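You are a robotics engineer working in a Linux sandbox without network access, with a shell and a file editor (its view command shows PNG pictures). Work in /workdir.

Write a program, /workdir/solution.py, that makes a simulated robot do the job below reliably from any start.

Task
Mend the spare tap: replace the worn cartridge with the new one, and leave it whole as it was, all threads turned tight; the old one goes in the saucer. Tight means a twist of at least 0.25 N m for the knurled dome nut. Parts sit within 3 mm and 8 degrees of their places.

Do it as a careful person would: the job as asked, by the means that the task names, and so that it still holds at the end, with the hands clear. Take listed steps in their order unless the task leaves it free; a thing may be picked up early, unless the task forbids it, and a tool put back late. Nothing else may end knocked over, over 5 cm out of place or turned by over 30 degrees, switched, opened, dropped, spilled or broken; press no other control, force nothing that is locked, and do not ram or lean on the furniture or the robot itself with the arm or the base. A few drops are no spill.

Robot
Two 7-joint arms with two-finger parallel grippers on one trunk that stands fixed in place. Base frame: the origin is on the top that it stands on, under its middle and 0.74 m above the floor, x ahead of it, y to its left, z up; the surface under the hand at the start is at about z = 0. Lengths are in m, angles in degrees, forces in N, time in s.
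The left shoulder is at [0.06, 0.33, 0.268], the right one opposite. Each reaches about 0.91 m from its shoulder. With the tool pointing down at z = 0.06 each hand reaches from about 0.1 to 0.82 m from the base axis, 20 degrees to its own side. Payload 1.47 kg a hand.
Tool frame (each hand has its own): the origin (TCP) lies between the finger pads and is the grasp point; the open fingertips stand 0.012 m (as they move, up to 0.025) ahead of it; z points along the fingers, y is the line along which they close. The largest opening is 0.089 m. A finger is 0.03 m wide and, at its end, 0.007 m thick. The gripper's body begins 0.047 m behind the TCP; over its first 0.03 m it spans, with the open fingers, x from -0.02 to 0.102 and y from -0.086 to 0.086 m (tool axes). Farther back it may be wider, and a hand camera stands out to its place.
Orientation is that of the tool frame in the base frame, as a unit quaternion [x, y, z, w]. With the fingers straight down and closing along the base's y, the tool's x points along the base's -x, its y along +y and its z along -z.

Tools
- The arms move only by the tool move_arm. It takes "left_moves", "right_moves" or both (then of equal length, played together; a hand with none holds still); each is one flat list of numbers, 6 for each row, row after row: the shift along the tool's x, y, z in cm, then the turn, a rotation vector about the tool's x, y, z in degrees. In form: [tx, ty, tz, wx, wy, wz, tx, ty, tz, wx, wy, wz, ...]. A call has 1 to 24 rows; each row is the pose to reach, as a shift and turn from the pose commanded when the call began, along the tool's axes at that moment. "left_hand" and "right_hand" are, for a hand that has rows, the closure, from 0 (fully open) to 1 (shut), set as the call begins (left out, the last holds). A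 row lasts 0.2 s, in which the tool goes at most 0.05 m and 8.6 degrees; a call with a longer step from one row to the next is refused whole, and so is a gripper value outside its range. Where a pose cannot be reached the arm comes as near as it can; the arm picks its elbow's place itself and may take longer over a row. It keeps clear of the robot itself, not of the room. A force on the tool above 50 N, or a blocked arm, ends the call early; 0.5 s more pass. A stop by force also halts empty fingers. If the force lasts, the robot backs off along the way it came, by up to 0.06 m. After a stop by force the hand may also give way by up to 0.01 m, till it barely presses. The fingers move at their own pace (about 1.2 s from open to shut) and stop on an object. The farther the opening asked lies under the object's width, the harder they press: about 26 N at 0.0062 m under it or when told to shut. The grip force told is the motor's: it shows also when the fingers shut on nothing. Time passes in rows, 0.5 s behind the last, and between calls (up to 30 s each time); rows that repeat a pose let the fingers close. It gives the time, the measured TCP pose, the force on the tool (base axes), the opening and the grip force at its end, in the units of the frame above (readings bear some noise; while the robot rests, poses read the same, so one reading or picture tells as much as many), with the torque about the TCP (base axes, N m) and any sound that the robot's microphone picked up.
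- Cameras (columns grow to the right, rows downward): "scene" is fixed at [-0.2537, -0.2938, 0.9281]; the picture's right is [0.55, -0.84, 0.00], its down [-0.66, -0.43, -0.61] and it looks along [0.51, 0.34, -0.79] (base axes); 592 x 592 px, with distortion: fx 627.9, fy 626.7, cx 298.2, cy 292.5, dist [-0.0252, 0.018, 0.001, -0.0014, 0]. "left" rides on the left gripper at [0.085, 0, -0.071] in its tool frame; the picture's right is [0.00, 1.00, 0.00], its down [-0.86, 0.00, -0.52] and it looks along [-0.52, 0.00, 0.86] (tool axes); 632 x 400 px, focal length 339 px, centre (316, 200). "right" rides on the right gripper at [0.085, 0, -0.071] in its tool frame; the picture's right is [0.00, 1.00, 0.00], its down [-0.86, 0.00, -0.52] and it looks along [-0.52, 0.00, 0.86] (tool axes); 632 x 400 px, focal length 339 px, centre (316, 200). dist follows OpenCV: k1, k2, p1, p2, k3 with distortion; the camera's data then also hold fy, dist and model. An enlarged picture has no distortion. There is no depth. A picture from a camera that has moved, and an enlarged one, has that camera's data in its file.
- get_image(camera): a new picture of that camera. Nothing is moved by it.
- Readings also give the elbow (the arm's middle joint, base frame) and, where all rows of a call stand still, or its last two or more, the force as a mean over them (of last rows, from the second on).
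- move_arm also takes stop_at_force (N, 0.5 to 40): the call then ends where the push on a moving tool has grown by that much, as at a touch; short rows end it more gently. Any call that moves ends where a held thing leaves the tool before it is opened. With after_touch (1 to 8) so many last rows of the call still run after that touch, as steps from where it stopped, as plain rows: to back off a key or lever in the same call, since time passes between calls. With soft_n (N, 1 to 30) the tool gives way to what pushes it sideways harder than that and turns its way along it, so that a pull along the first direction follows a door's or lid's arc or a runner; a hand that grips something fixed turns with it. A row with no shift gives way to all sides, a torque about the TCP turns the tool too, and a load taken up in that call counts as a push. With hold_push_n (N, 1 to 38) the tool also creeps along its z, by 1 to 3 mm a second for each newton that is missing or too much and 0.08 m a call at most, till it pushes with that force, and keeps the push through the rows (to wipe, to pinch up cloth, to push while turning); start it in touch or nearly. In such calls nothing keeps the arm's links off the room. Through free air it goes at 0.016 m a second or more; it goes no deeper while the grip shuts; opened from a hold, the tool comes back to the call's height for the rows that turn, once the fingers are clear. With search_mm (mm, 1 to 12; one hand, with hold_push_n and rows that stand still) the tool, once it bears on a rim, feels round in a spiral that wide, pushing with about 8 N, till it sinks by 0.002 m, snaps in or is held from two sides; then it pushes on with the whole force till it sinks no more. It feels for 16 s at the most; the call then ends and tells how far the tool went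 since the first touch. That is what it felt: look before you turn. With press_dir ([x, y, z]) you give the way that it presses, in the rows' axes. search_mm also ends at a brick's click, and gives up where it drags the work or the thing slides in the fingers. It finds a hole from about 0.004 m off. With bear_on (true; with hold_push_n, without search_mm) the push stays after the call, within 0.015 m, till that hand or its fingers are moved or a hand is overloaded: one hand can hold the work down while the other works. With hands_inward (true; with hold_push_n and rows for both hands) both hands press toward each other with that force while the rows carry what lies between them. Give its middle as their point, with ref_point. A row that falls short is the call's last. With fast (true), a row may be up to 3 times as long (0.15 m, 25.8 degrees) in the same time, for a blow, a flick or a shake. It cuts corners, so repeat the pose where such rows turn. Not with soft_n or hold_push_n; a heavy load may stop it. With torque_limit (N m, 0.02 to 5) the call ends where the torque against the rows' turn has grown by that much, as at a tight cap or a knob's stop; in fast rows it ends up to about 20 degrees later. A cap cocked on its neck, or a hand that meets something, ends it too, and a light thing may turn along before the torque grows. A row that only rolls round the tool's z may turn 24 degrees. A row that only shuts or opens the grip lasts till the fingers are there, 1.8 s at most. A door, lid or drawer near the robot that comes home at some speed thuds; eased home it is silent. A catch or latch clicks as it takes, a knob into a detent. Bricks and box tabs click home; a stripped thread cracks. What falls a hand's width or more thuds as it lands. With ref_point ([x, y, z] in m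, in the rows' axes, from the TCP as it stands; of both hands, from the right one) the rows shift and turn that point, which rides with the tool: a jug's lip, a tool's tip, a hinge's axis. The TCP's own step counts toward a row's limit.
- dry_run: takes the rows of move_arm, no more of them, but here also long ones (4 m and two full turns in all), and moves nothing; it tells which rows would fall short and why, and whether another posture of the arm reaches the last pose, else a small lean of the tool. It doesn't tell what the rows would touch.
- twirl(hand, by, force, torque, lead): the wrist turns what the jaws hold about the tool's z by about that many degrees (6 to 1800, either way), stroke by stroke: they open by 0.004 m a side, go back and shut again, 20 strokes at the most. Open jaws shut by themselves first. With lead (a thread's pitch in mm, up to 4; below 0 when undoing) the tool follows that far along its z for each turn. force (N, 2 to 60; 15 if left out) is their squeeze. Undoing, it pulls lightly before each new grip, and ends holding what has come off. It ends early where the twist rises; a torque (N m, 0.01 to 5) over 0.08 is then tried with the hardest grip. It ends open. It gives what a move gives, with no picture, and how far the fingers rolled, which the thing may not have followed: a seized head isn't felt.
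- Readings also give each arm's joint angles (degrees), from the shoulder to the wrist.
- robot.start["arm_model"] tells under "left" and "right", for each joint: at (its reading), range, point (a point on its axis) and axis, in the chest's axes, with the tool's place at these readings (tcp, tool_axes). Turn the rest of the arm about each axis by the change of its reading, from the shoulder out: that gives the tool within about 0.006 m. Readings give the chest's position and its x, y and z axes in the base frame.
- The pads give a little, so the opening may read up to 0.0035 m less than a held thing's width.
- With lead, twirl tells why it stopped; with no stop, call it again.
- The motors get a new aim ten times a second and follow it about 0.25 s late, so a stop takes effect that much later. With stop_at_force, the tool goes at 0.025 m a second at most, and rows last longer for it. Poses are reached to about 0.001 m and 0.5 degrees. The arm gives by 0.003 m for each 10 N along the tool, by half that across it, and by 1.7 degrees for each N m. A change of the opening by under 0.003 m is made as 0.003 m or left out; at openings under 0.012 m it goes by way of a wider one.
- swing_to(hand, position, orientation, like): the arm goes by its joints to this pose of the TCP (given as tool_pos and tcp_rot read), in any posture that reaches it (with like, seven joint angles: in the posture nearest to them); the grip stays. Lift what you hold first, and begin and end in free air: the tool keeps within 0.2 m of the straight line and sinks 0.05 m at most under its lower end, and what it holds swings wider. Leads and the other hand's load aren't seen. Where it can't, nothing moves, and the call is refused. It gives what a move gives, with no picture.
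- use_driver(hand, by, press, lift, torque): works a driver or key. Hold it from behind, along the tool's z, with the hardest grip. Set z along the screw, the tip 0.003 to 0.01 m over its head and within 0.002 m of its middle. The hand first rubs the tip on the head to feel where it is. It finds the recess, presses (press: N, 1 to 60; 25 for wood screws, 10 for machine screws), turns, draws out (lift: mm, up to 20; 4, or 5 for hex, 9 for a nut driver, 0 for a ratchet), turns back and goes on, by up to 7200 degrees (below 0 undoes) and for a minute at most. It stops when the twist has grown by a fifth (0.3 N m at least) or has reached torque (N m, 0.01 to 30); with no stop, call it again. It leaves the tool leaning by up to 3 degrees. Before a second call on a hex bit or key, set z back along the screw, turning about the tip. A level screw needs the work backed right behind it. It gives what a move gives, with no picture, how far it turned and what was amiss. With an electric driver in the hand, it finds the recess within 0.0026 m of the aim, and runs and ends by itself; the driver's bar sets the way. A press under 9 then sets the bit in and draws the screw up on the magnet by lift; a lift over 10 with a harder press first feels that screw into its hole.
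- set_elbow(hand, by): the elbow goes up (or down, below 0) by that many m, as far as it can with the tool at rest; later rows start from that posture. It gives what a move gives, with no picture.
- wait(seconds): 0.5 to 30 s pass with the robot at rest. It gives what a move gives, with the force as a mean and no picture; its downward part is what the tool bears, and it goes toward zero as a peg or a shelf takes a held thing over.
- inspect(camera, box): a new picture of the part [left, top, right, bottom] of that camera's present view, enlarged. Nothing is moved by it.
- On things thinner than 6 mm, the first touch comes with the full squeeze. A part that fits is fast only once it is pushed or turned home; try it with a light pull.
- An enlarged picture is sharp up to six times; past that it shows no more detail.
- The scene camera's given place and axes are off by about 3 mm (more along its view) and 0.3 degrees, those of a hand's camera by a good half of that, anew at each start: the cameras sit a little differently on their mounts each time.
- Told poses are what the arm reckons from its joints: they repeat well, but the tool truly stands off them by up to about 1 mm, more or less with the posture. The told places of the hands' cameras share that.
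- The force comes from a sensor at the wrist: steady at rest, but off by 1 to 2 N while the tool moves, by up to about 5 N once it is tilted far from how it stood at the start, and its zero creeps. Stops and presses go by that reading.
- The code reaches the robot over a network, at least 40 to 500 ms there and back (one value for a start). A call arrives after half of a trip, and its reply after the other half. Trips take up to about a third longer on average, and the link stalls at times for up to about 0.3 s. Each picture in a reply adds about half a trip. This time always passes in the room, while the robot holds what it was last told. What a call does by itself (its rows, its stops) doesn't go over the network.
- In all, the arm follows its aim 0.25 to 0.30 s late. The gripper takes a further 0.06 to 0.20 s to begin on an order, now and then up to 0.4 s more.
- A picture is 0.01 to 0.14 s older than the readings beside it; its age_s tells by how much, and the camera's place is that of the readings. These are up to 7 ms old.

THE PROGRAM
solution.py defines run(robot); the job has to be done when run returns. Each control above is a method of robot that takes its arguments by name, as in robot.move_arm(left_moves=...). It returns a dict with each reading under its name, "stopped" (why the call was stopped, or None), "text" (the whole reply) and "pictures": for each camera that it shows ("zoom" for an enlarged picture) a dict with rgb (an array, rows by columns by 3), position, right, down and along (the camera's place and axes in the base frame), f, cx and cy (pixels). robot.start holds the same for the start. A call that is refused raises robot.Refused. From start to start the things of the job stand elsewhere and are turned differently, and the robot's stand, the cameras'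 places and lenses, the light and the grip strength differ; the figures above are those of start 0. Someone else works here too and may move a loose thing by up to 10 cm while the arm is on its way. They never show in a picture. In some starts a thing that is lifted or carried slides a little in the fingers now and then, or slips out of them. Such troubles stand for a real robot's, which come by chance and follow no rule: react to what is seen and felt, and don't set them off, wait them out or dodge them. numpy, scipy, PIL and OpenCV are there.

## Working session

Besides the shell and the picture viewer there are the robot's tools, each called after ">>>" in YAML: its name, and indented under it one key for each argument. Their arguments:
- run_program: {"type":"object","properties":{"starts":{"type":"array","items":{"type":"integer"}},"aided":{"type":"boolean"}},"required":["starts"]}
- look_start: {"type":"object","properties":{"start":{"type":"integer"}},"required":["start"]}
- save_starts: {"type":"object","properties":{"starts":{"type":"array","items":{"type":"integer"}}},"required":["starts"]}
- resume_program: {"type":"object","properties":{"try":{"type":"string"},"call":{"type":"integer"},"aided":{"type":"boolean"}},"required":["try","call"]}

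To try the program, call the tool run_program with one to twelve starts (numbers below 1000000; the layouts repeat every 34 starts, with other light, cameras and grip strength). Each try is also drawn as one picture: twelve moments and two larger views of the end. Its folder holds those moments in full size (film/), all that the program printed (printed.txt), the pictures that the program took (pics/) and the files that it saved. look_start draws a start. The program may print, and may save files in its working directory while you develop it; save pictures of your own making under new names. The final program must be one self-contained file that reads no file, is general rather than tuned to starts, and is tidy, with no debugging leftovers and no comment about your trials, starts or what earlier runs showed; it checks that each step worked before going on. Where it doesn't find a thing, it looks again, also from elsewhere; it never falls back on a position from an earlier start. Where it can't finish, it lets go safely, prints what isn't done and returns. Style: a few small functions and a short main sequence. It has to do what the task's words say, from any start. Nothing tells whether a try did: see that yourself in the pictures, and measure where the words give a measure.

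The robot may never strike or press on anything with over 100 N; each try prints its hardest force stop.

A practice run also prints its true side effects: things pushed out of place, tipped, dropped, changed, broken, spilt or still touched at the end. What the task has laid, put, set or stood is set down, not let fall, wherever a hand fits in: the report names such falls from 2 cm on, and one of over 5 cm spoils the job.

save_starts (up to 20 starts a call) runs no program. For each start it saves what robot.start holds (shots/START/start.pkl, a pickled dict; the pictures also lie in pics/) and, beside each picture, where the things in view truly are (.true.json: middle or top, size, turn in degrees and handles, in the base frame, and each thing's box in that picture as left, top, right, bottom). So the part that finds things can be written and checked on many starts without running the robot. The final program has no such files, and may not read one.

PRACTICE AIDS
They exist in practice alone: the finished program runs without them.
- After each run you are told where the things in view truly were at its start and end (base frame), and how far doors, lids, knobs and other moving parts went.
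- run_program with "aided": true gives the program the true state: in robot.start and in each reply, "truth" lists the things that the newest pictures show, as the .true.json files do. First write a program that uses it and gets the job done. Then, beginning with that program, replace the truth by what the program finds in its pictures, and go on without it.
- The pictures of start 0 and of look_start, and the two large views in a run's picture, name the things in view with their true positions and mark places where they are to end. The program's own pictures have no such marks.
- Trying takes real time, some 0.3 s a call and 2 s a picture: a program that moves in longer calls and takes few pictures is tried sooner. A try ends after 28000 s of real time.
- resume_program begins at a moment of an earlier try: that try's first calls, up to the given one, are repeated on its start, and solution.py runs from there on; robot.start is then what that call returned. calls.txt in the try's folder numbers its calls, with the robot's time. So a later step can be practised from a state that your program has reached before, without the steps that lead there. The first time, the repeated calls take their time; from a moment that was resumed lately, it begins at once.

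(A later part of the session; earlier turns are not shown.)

View /workdir/pics/mont0.png

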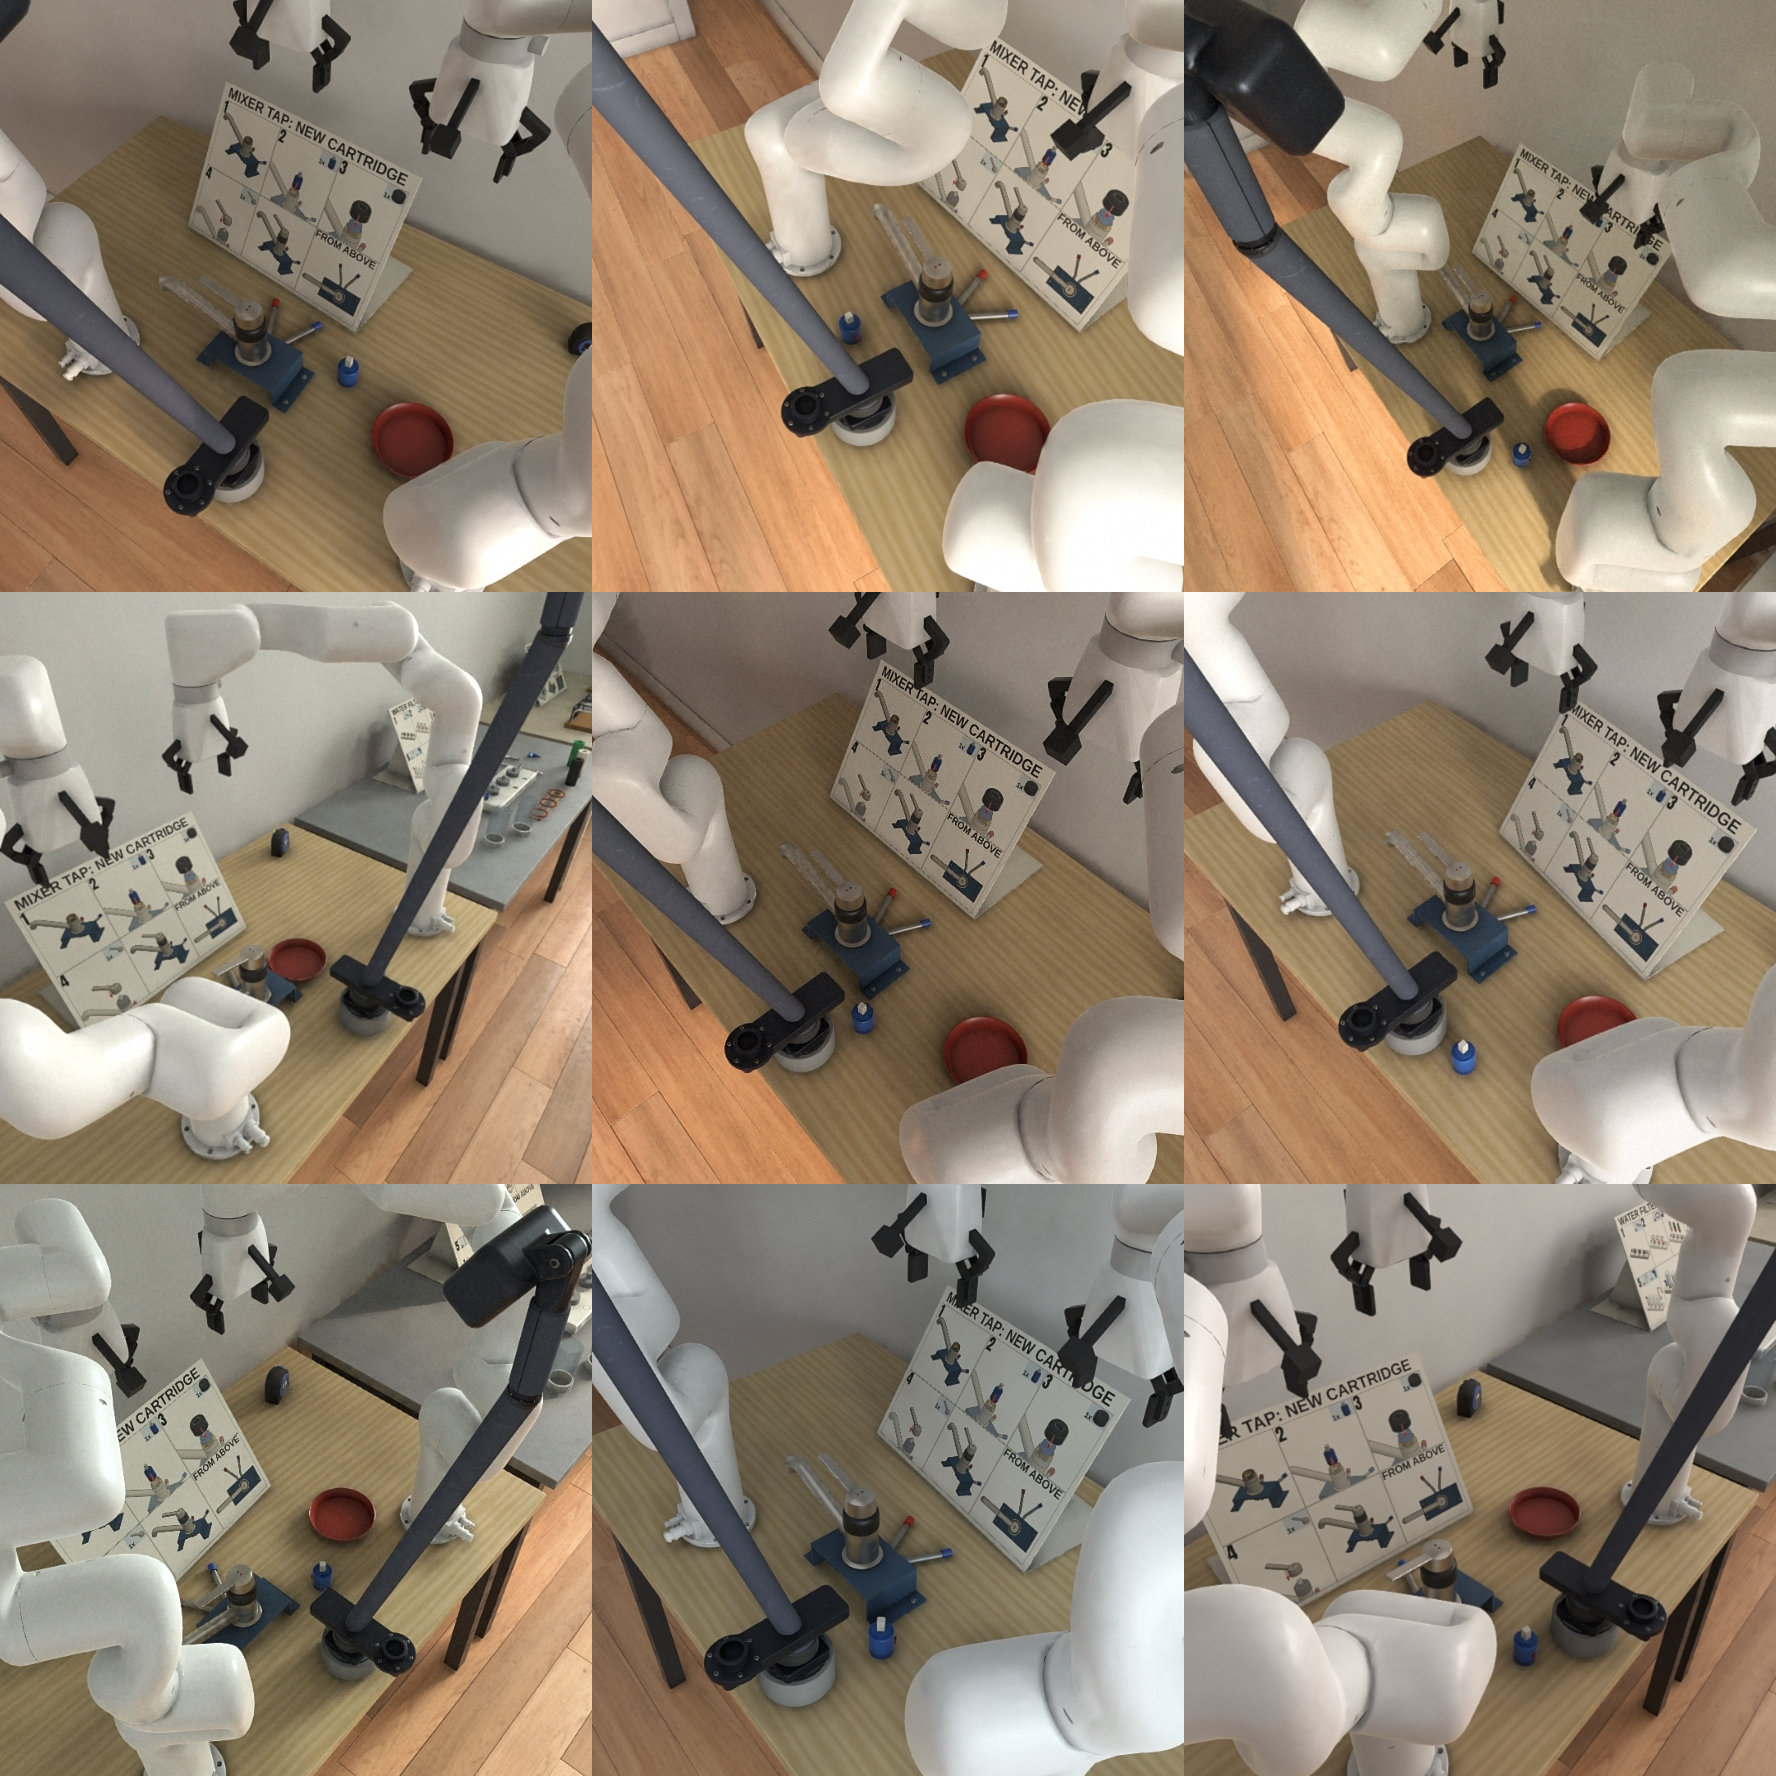

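View /workdir/pics/mont1.png

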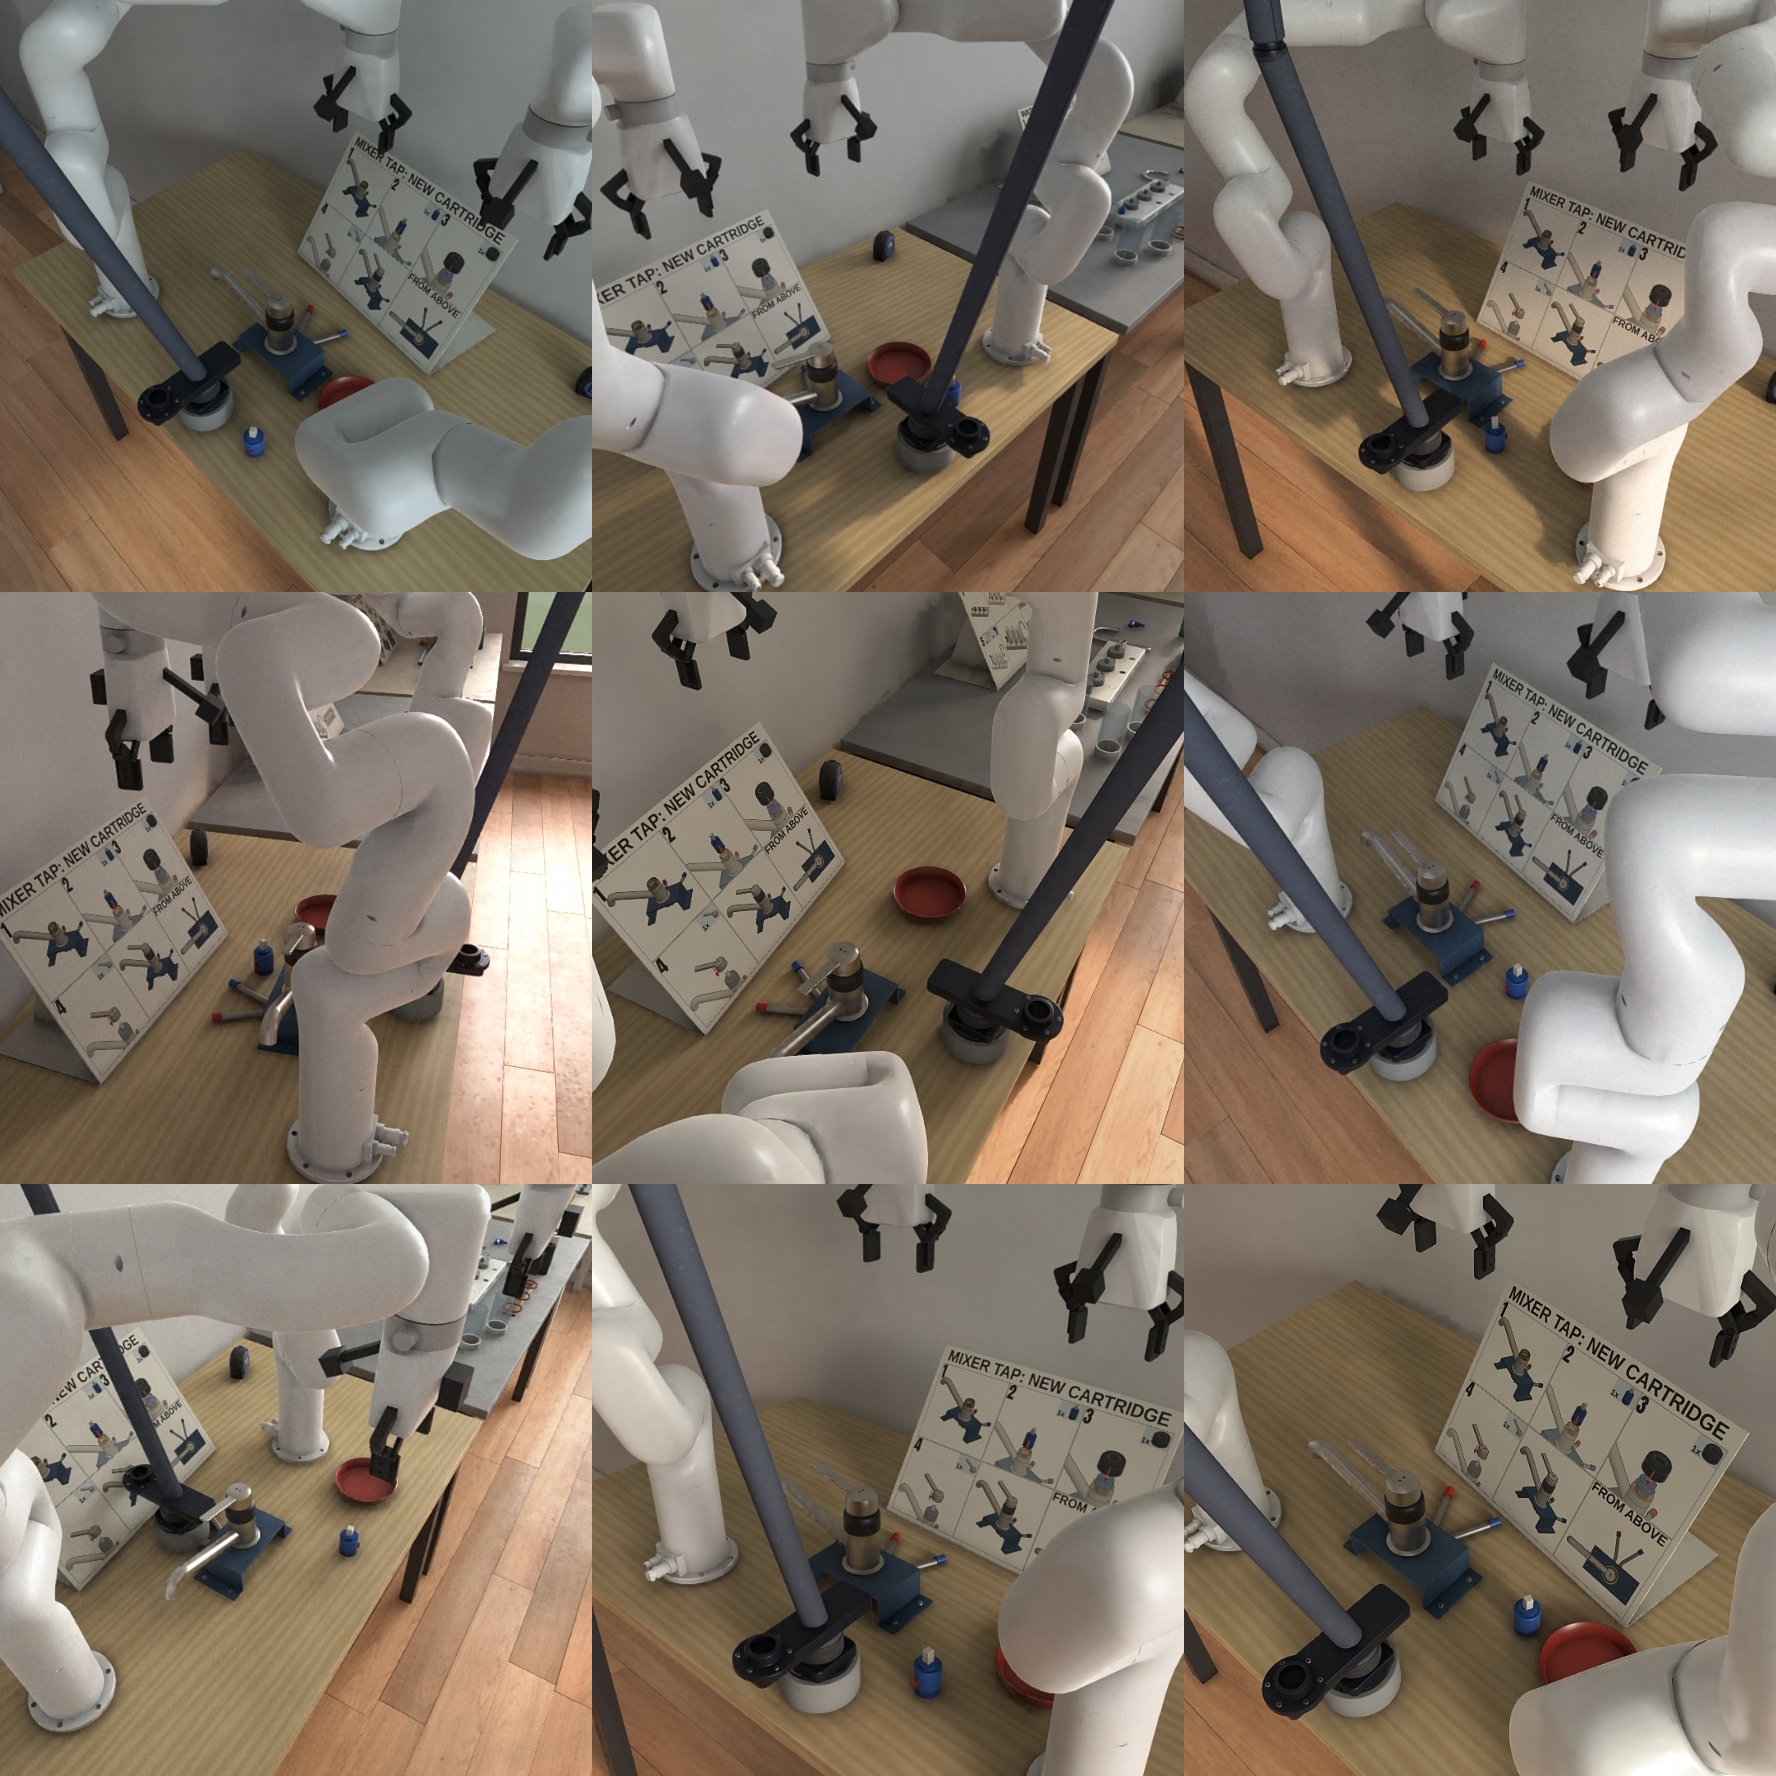

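View /workdir/pics/mont2.png

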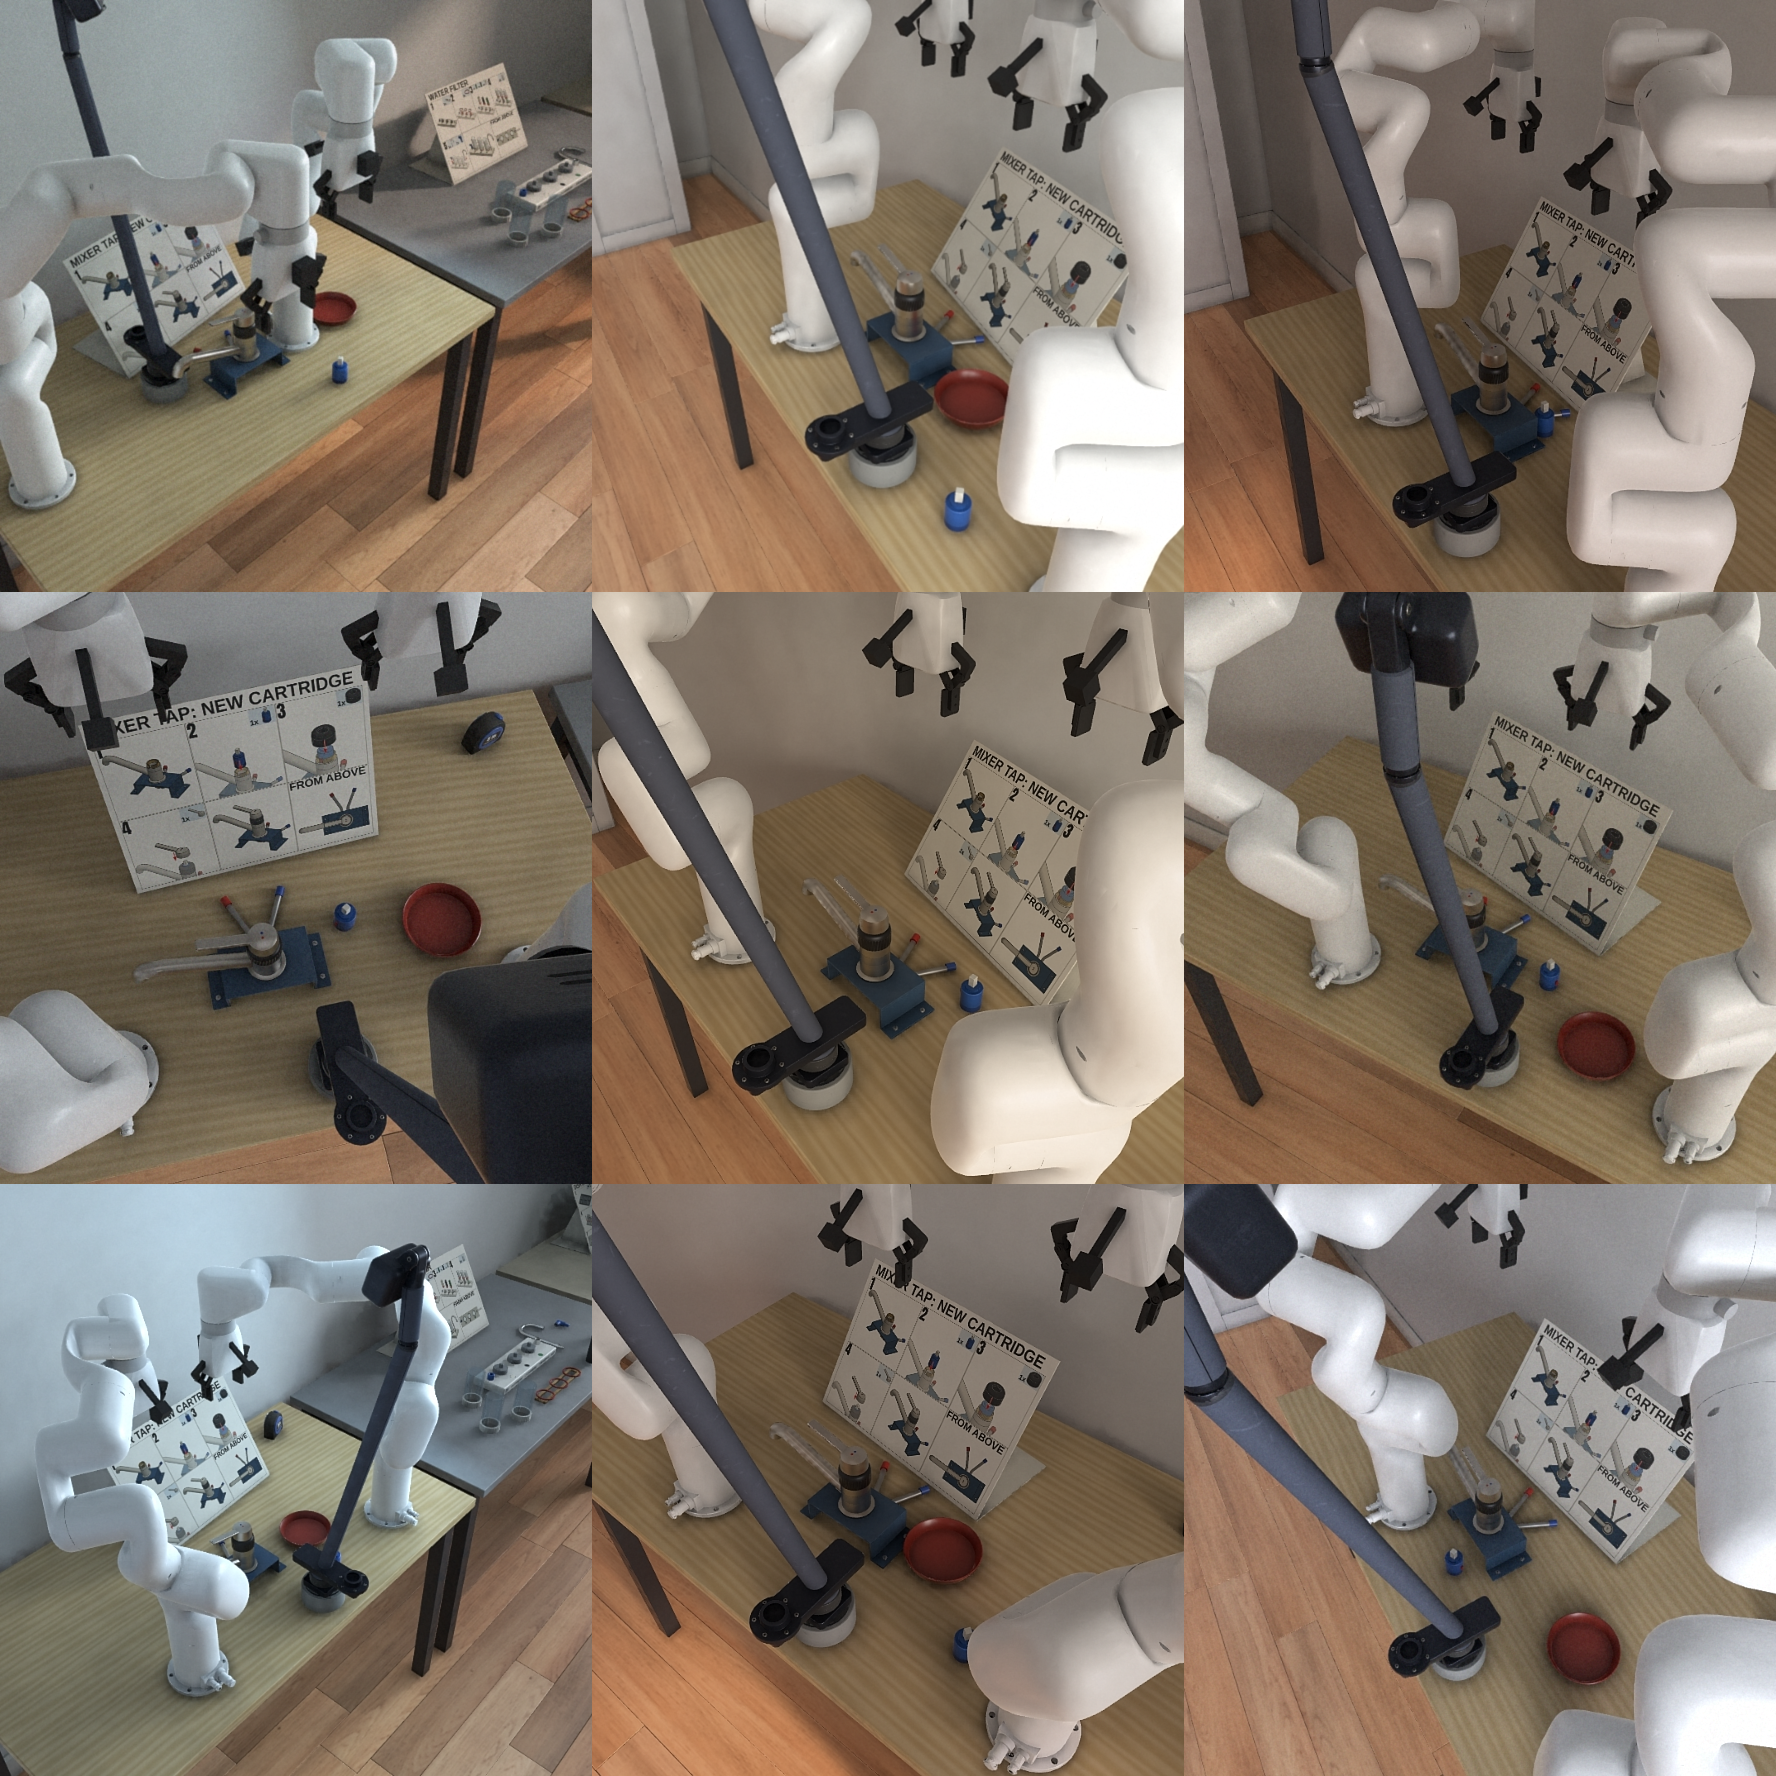

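View /workdir/pics/mont3.png

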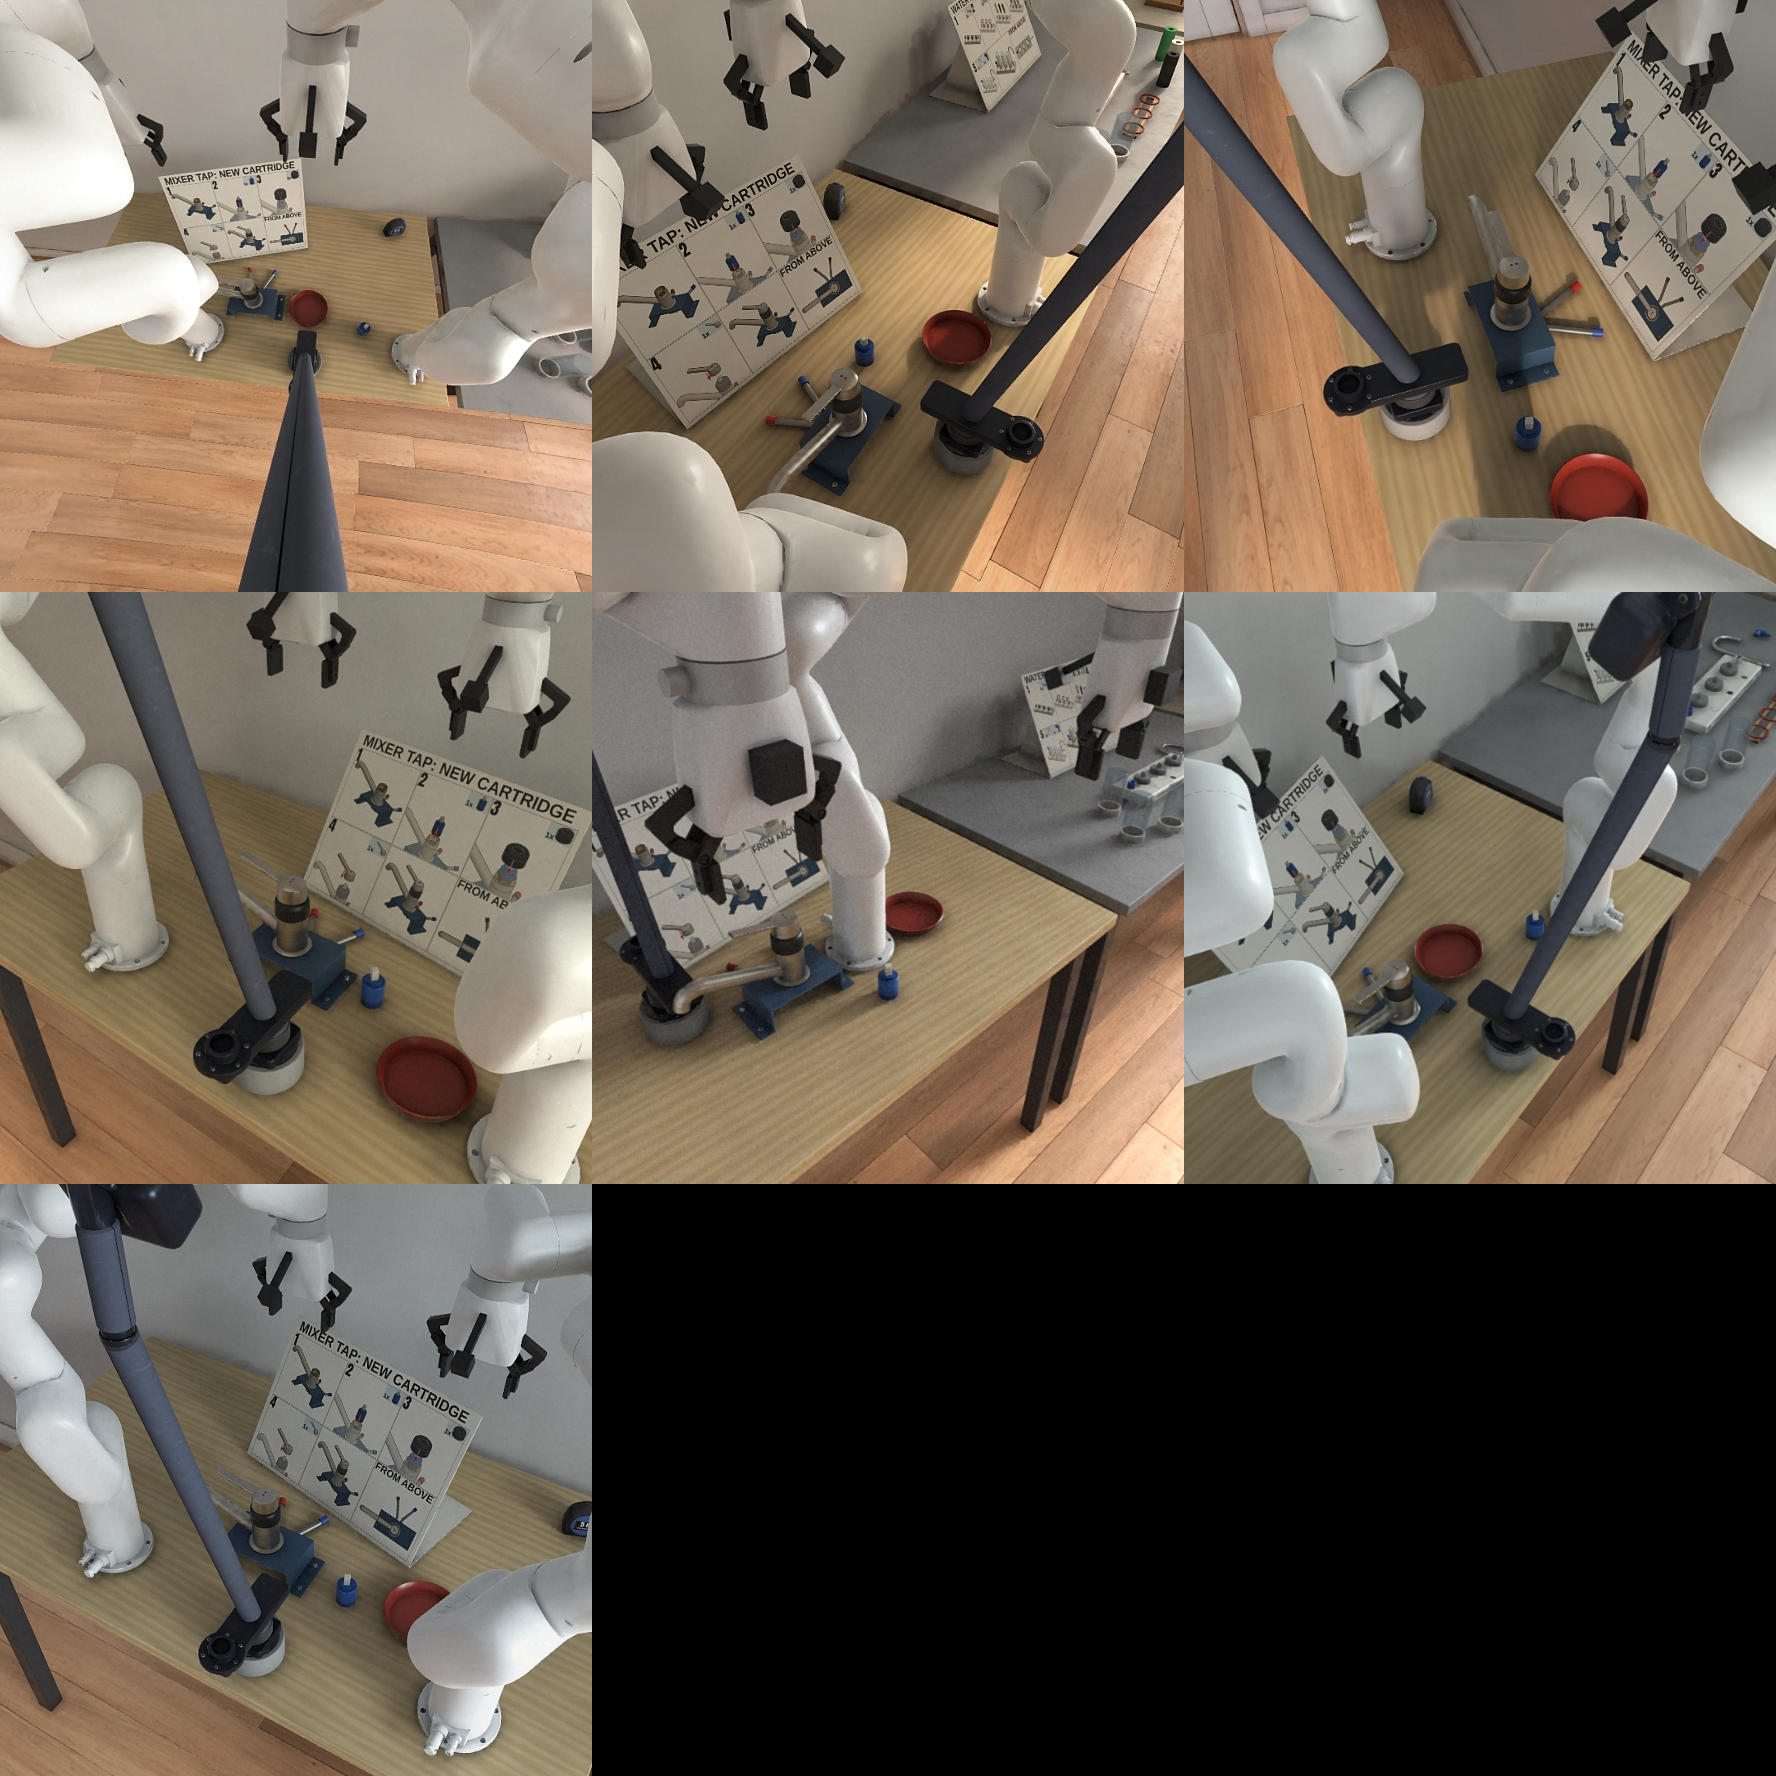

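```bash
cd /workdir; cat > solution.py <<'EOF'
import numpy as np, cv2, pickle
def save(r, name):
    for c,p in r['pictures'].items():
        cv2.imwrite(f'{name}_{c}.png', p['rgb'][:,:,::-1])
        print(name, c, {k:v for k,v in p.items() if k!='rgb'}, p['rgb'].shape)
def run(robot):
    print(dir(robot))
    print(robot.start.get('truth'))
    r=robot.inspect(camera='left', box=[160,20,540,250]); save(r,'leaf'); print(r['text'])
    r=robot.inspect(camera='left', box=[160,20,350,135]); save(r,'leafa')
    r=robot.inspect(camera='left', box=[350,30,540,145]); save(r,'leafb')
    r=robot.inspect(camera='left', box=[140,100,330,215]); save(r,'leafc')
    r=robot.inspect(camera='left', box=[330,110,540,230]); save(r,'leafd')
    r=robot.inspect(camera='scene', box=[150,250,340,420]); save(r,'tap'); print(r.get('truth'))
    r=robot.inspect(camera='scene', box=[210,280,300,370]); save(r,'tap2')
    r=robot.inspect(camera='scene', box=[300,325,395,420]); save(r,'cart')
    print(r.keys())
EOF
```

```text
(no output)
```

>>> run_program:
  starts: [0]
  aided: true

```text
start 0: the program ran to its end; ended at 1 s after 8 calls; force stops 0; side effects: none; picture: runs/004_start0/film.png
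truly, at the start (base frame, m): new cartridge middle [0.238, -0.064, 0.033], turned 96.0 degrees; knurled dome nut middle [0.17, 0.08, 0.128], turned -90.0 degrees; tap handle middle [0.17, 0.115, 0.165], turned -90.0 degrees; scrap tray top [0.19, -0.21, 0.004], turned -90.0 degrees; leaflet middle [0.439, 0.171, 0.133], turned -95.0 degrees
truly, at the end (base frame, m): new cartridge middle [0.238, -0.064, 0.033], turned 96.0 degrees; knurled dome nut middle [0.17, 0.08, 0.128], turned -90.0 degrees; tap handle middle [0.17, 0.115, 0.165], turned -90.0 degrees; scrap tray top [0.19, -0.21, 0.004], turned -90.0 degrees; leaflet middle [0.439, 0.171, 0.133], turned -95.0 degrees
558e-01, 3.000e-04, 5.173e-01]), 'along': array([ 0.5173, -0.0011, -0.8558]), 'f': 1127.1, 'cx': 518.9, 'cy': 607.5, 'age_s': 0.044} (400, 632, 3)
leafb zoom {'position': array([0.283 , 0.1334, 0.5245]), 'right': array([ 5.0e-04,  1.0e+00, -1.1e-03]), 'down': array([8.558e-01, 1.000e-04, 5.173e-01]), 'along': array([ 0.5173, -0.0012, -0.8558]), 'f': 1127.1, 'cx': -113.1, 'cy': 574.2, 'age_s': 0.018} (400, 632, 3)
leafc zoom {'position': array([0.283 , 0.1334, 0.5245]), 'right': array([ 7.0e-04,  1.0e+00, -1.1e-03]), 'down': array([ 0.8558, -0.    ,  0.5173]), 'along': array([ 0.5173, -0.0012, -0.8558]), 'f': 1127.1, 'cx': 585.4, 'cy': 341.4, 'age_s': 0.015} (400, 632, 3)
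leafd zoom {'position': array([0.283 , 0.1334, 0.5245]), 'right': array([ 7.0e-04,  1.0e+00, -1.1e-03]), 'down': array([ 8.558e-01, -1.000e-04,  5.174e-01]), 'along': array([ 0.5174, -0.0013, -0.8558]), 'f': 1019.8, 'cx': -42.1, 'cy': 290.3, 'age_s': 0.045} (400, 632, 3)
tap zoom {'position': array([-0.2537, -0.2938,  0.9281]), 'right': array([ 0.5489, -0.8359,  0.    ]), 'down': array([-0.6593, -0.4329, -0.6148]), 'along': array([ 0.5139,  0.3375, -0.7887]), 'f': 1953.8, 'cx': 461.4, 'cy': 163.4, 'age_s': 0.079} (592, 592, 3)
[{'name': 'new cartridge', 'centre': [0.238, -0.064, 0.033], 'size': [0.035, 0.038, 0.065], 'yaw': 96.0, 'tilt': 0, 'foot_top_z': [0.0, 0.065]}, {'name': 'knurled dome nut', 'centre': [0.17, 0.08, 0.128], 'size': [0.051, 0.051, 0.029], 'yaw': -90.0, 'tilt': 0, 'foot_top_z': [0.114, 0.143]}, {'name': 'tap handle', 'centre': [0.17, 0.115, 0.165], 'size': [0.112, 0.042, 0.042], 'yaw': -90.0, 'tilt': 0, 'foot_top_z': [0.144, 0.186]}, {'name': 'scrap tray', 'top': [0.19, -0.21, 0.004], 'size': [0.082, 0.082], 'yaw': -90.0}, {'name': 'leaflet', 'centre': [0.439, 0.171, 0.133], 'size': [0.42, 0.193, 0.265], 'yaw': -95.0, 'tilt': 0, 'foot_top_z': [0.0, 0.265]}]
tap2 zoom {'position': array([-0.2537, -0.2938,  0.9281]), 'right': array([ 0.5489, -0.8359,  0.    ]), 'down': array([-0.6593, -0.4329, -0.6148]), 'along': array([ 0.5139,  0.3375, -0.7887]), 'f': 4119.9, 'cx': 579.4, 'cy': 82.1, 'age_s': 0.076} (592, 592, 3)
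cart zoom {'position': array([-0.2537, -0.2938,  0.9281]), 'right': array([ 0.5489, -0.8359,  0.    ]), 'down': array([-0.6593, -0.4329, -0.6148]), 'along': array([ 0.5139,  0.3375, -0.7887]), 'f': 3897.5, 'cx': -11.0, 'cy': -202.1, 'age_s': 0.072} (592, 592, 3)
dict_keys(['stopped', 'text', '6.21 times; it has an f, cx and cy of its own', 'truth', 'pictures'])
```

```bash
cd /workdir; ls -R runs/004_start0; cat runs/004_start0/calls.txt; head -c 1500 runs/004_start0/printed.txt; cat > mont.py <<'EOF'
import sys, cv2, numpy as np
def mont(files, out, cols=2, rot=False, scale=1.0):
    ims=[cv2.imread(f) if isinstance(f,str) else f for f in files]
    if rot: ims=[i[::-1,::-1] for i in ims]
    if scale!=1: ims=[cv2.resize(i,None,fx=scale,fy=scale,interpolation=cv2.INTER_AREA) for i in ims]
    h=max(i.shape[0] for i in ims); w=max(i.shape[1] for i in ims)
    rows=(len(ims)+cols-1)//cols
    M=np.zeros((rows*h,cols*w,3),np.uint8)
    for k,i in enumerate(ims):
        M[(k//cols)*h:(k//cols)*h+i.shape[0],(k%cols)*w:(k%cols)*w+i.shape[1]]=i
    cv2.imwrite(out,M)
if __name__=='__main__':
    a=sys.argv[1:]
    mont(a[3:],a[0],int(a[1]),False,float(a[2]))
EOF
cd runs/004_start0; python3 -c "
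import sys; sys.path.insert(0,'/workdir')
from mont import mont
import glob
f=lambda n: glob.glob('**/'+n+'_zoom.png',recursive=True)[0]
mont([f('leafd'),f('leafc'),f('leafb'),f('leafa')],'/workdir/pics/a.png',2,True)
mont([f('tap'),f('tap2'),f('cart')],'/workdir/pics/b.png',3)
"
```

```text
runs/004_start0:
calls.txt
cart_zoom.png
film
film.png
leaf_zoom.png
leafa_zoom.png
leafb_zoom.png
leafc_zoom.png
leafd_zoom.png
pics
printed.txt
solution.py
tap2_zoom.png
tap_zoom.png

runs/004_start0/film:
00_0s.png
01_0s.png
02_0s.png
03_0s.png
04_0s.png
05_0s.png
06_1s.png
07_1s.png
08_1s.png
09_1s.png
10_1s.png
11_1s.png

runs/004_start0/pics:
000_left.json
000_left.png
000_right.json
000_right.png
000_scene.json
000_scene.png
001_zoom.json
001_zoom.png
002_zoom.json
002_zoom.png
003_zoom.json
003_zoom.png
004_zoom.json
004_zoom.png
005_zoom.json
005_zoom.png
006_zoom.json
006_zoom.png
007_zoom.json
007_zoom.png
008_zoom.json
008_zoom.png
1 0.1 s inspect
2 0.2 s inspect
3 0.3 s inspect
4 0.5 s inspect
5 0.6 s inspect
6 0.7 s inspect
7 0.8 s inspect
8 1.0 s inspect
['Refused', '__class__', '__delattr__', '__dict__', '__dir__', '__doc__', '__eq__', '__firstlineno__', '__format__', '__ge__', '__getattr__', '__getattribute__', '__getstate__', '__gt__', '__hash__', '__init__', '__init_subclass__', '__le__', '__lt__', '__module__', '__ne__', '__new__', '__reduce__', '__reduce_ex__', '__repr__', '__setattr__', '__sizeof__', '__static_attributes__', '__str__', '__subclasshook__', '__weakref__', '_answer', '_n', 'start']
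[{'name': 'new cartridge', 'centre': [0.238, -0.064, 0.033], 'size': [0.035, 0.038, 0.065], 'yaw': 96.0, 'tilt': 0, 'foot_top_z': [0.0, 0.065]}, {'name': 'knurled dome nut', 'centre': [0.17, 0.08, 0.128], 'size': [0.051, 0.051, 0.029], 'yaw': -90.0, 'tilt': 0, 'foot_top_z': [0.114, 0.143]}, {'name': 'tap handle', 'centre': [0.17, 0.115, 0.165], 'size': [0.112, 0.042, 0.042], 'yaw': -90.0, 'tilt': 0, 'foot_top_z': [0.144, 0.186]}, {'name': 'scrap tray', 'top': [0.19, -0.21, 0.004], 'size': [0.082, 0.082], 'yaw': -90.0}, {'name': 'leaflet', 'centre': [0.439, 0.171, 0.133], 'size': [0.42, 0.193, 0.265], 'yaw': -95.0, 'tilt': 0, 'foot_top_z': [0.0, 0.265]}]
leaf zoom {'position': array([0.283 , 0.1334, 0.5246]), 'right': array([ 5.0e-04,  1.0e+00, -1.2e-03]), 'down': array([8.557e-01, 2.000e-04, 5.174e-01]), 'along': array([ 0.5174, -0.0013, -0.8557]), 'f': 563.6, 'cx': 259.5, 'cy': 308.1, 'age_s': 0.024} (400, 632, 3)
1.66 times; it has an f, cx and cy of its own
leafa zoom {'position': array([0.283 , 0.1334, 0.5245]), 'right': ar
```

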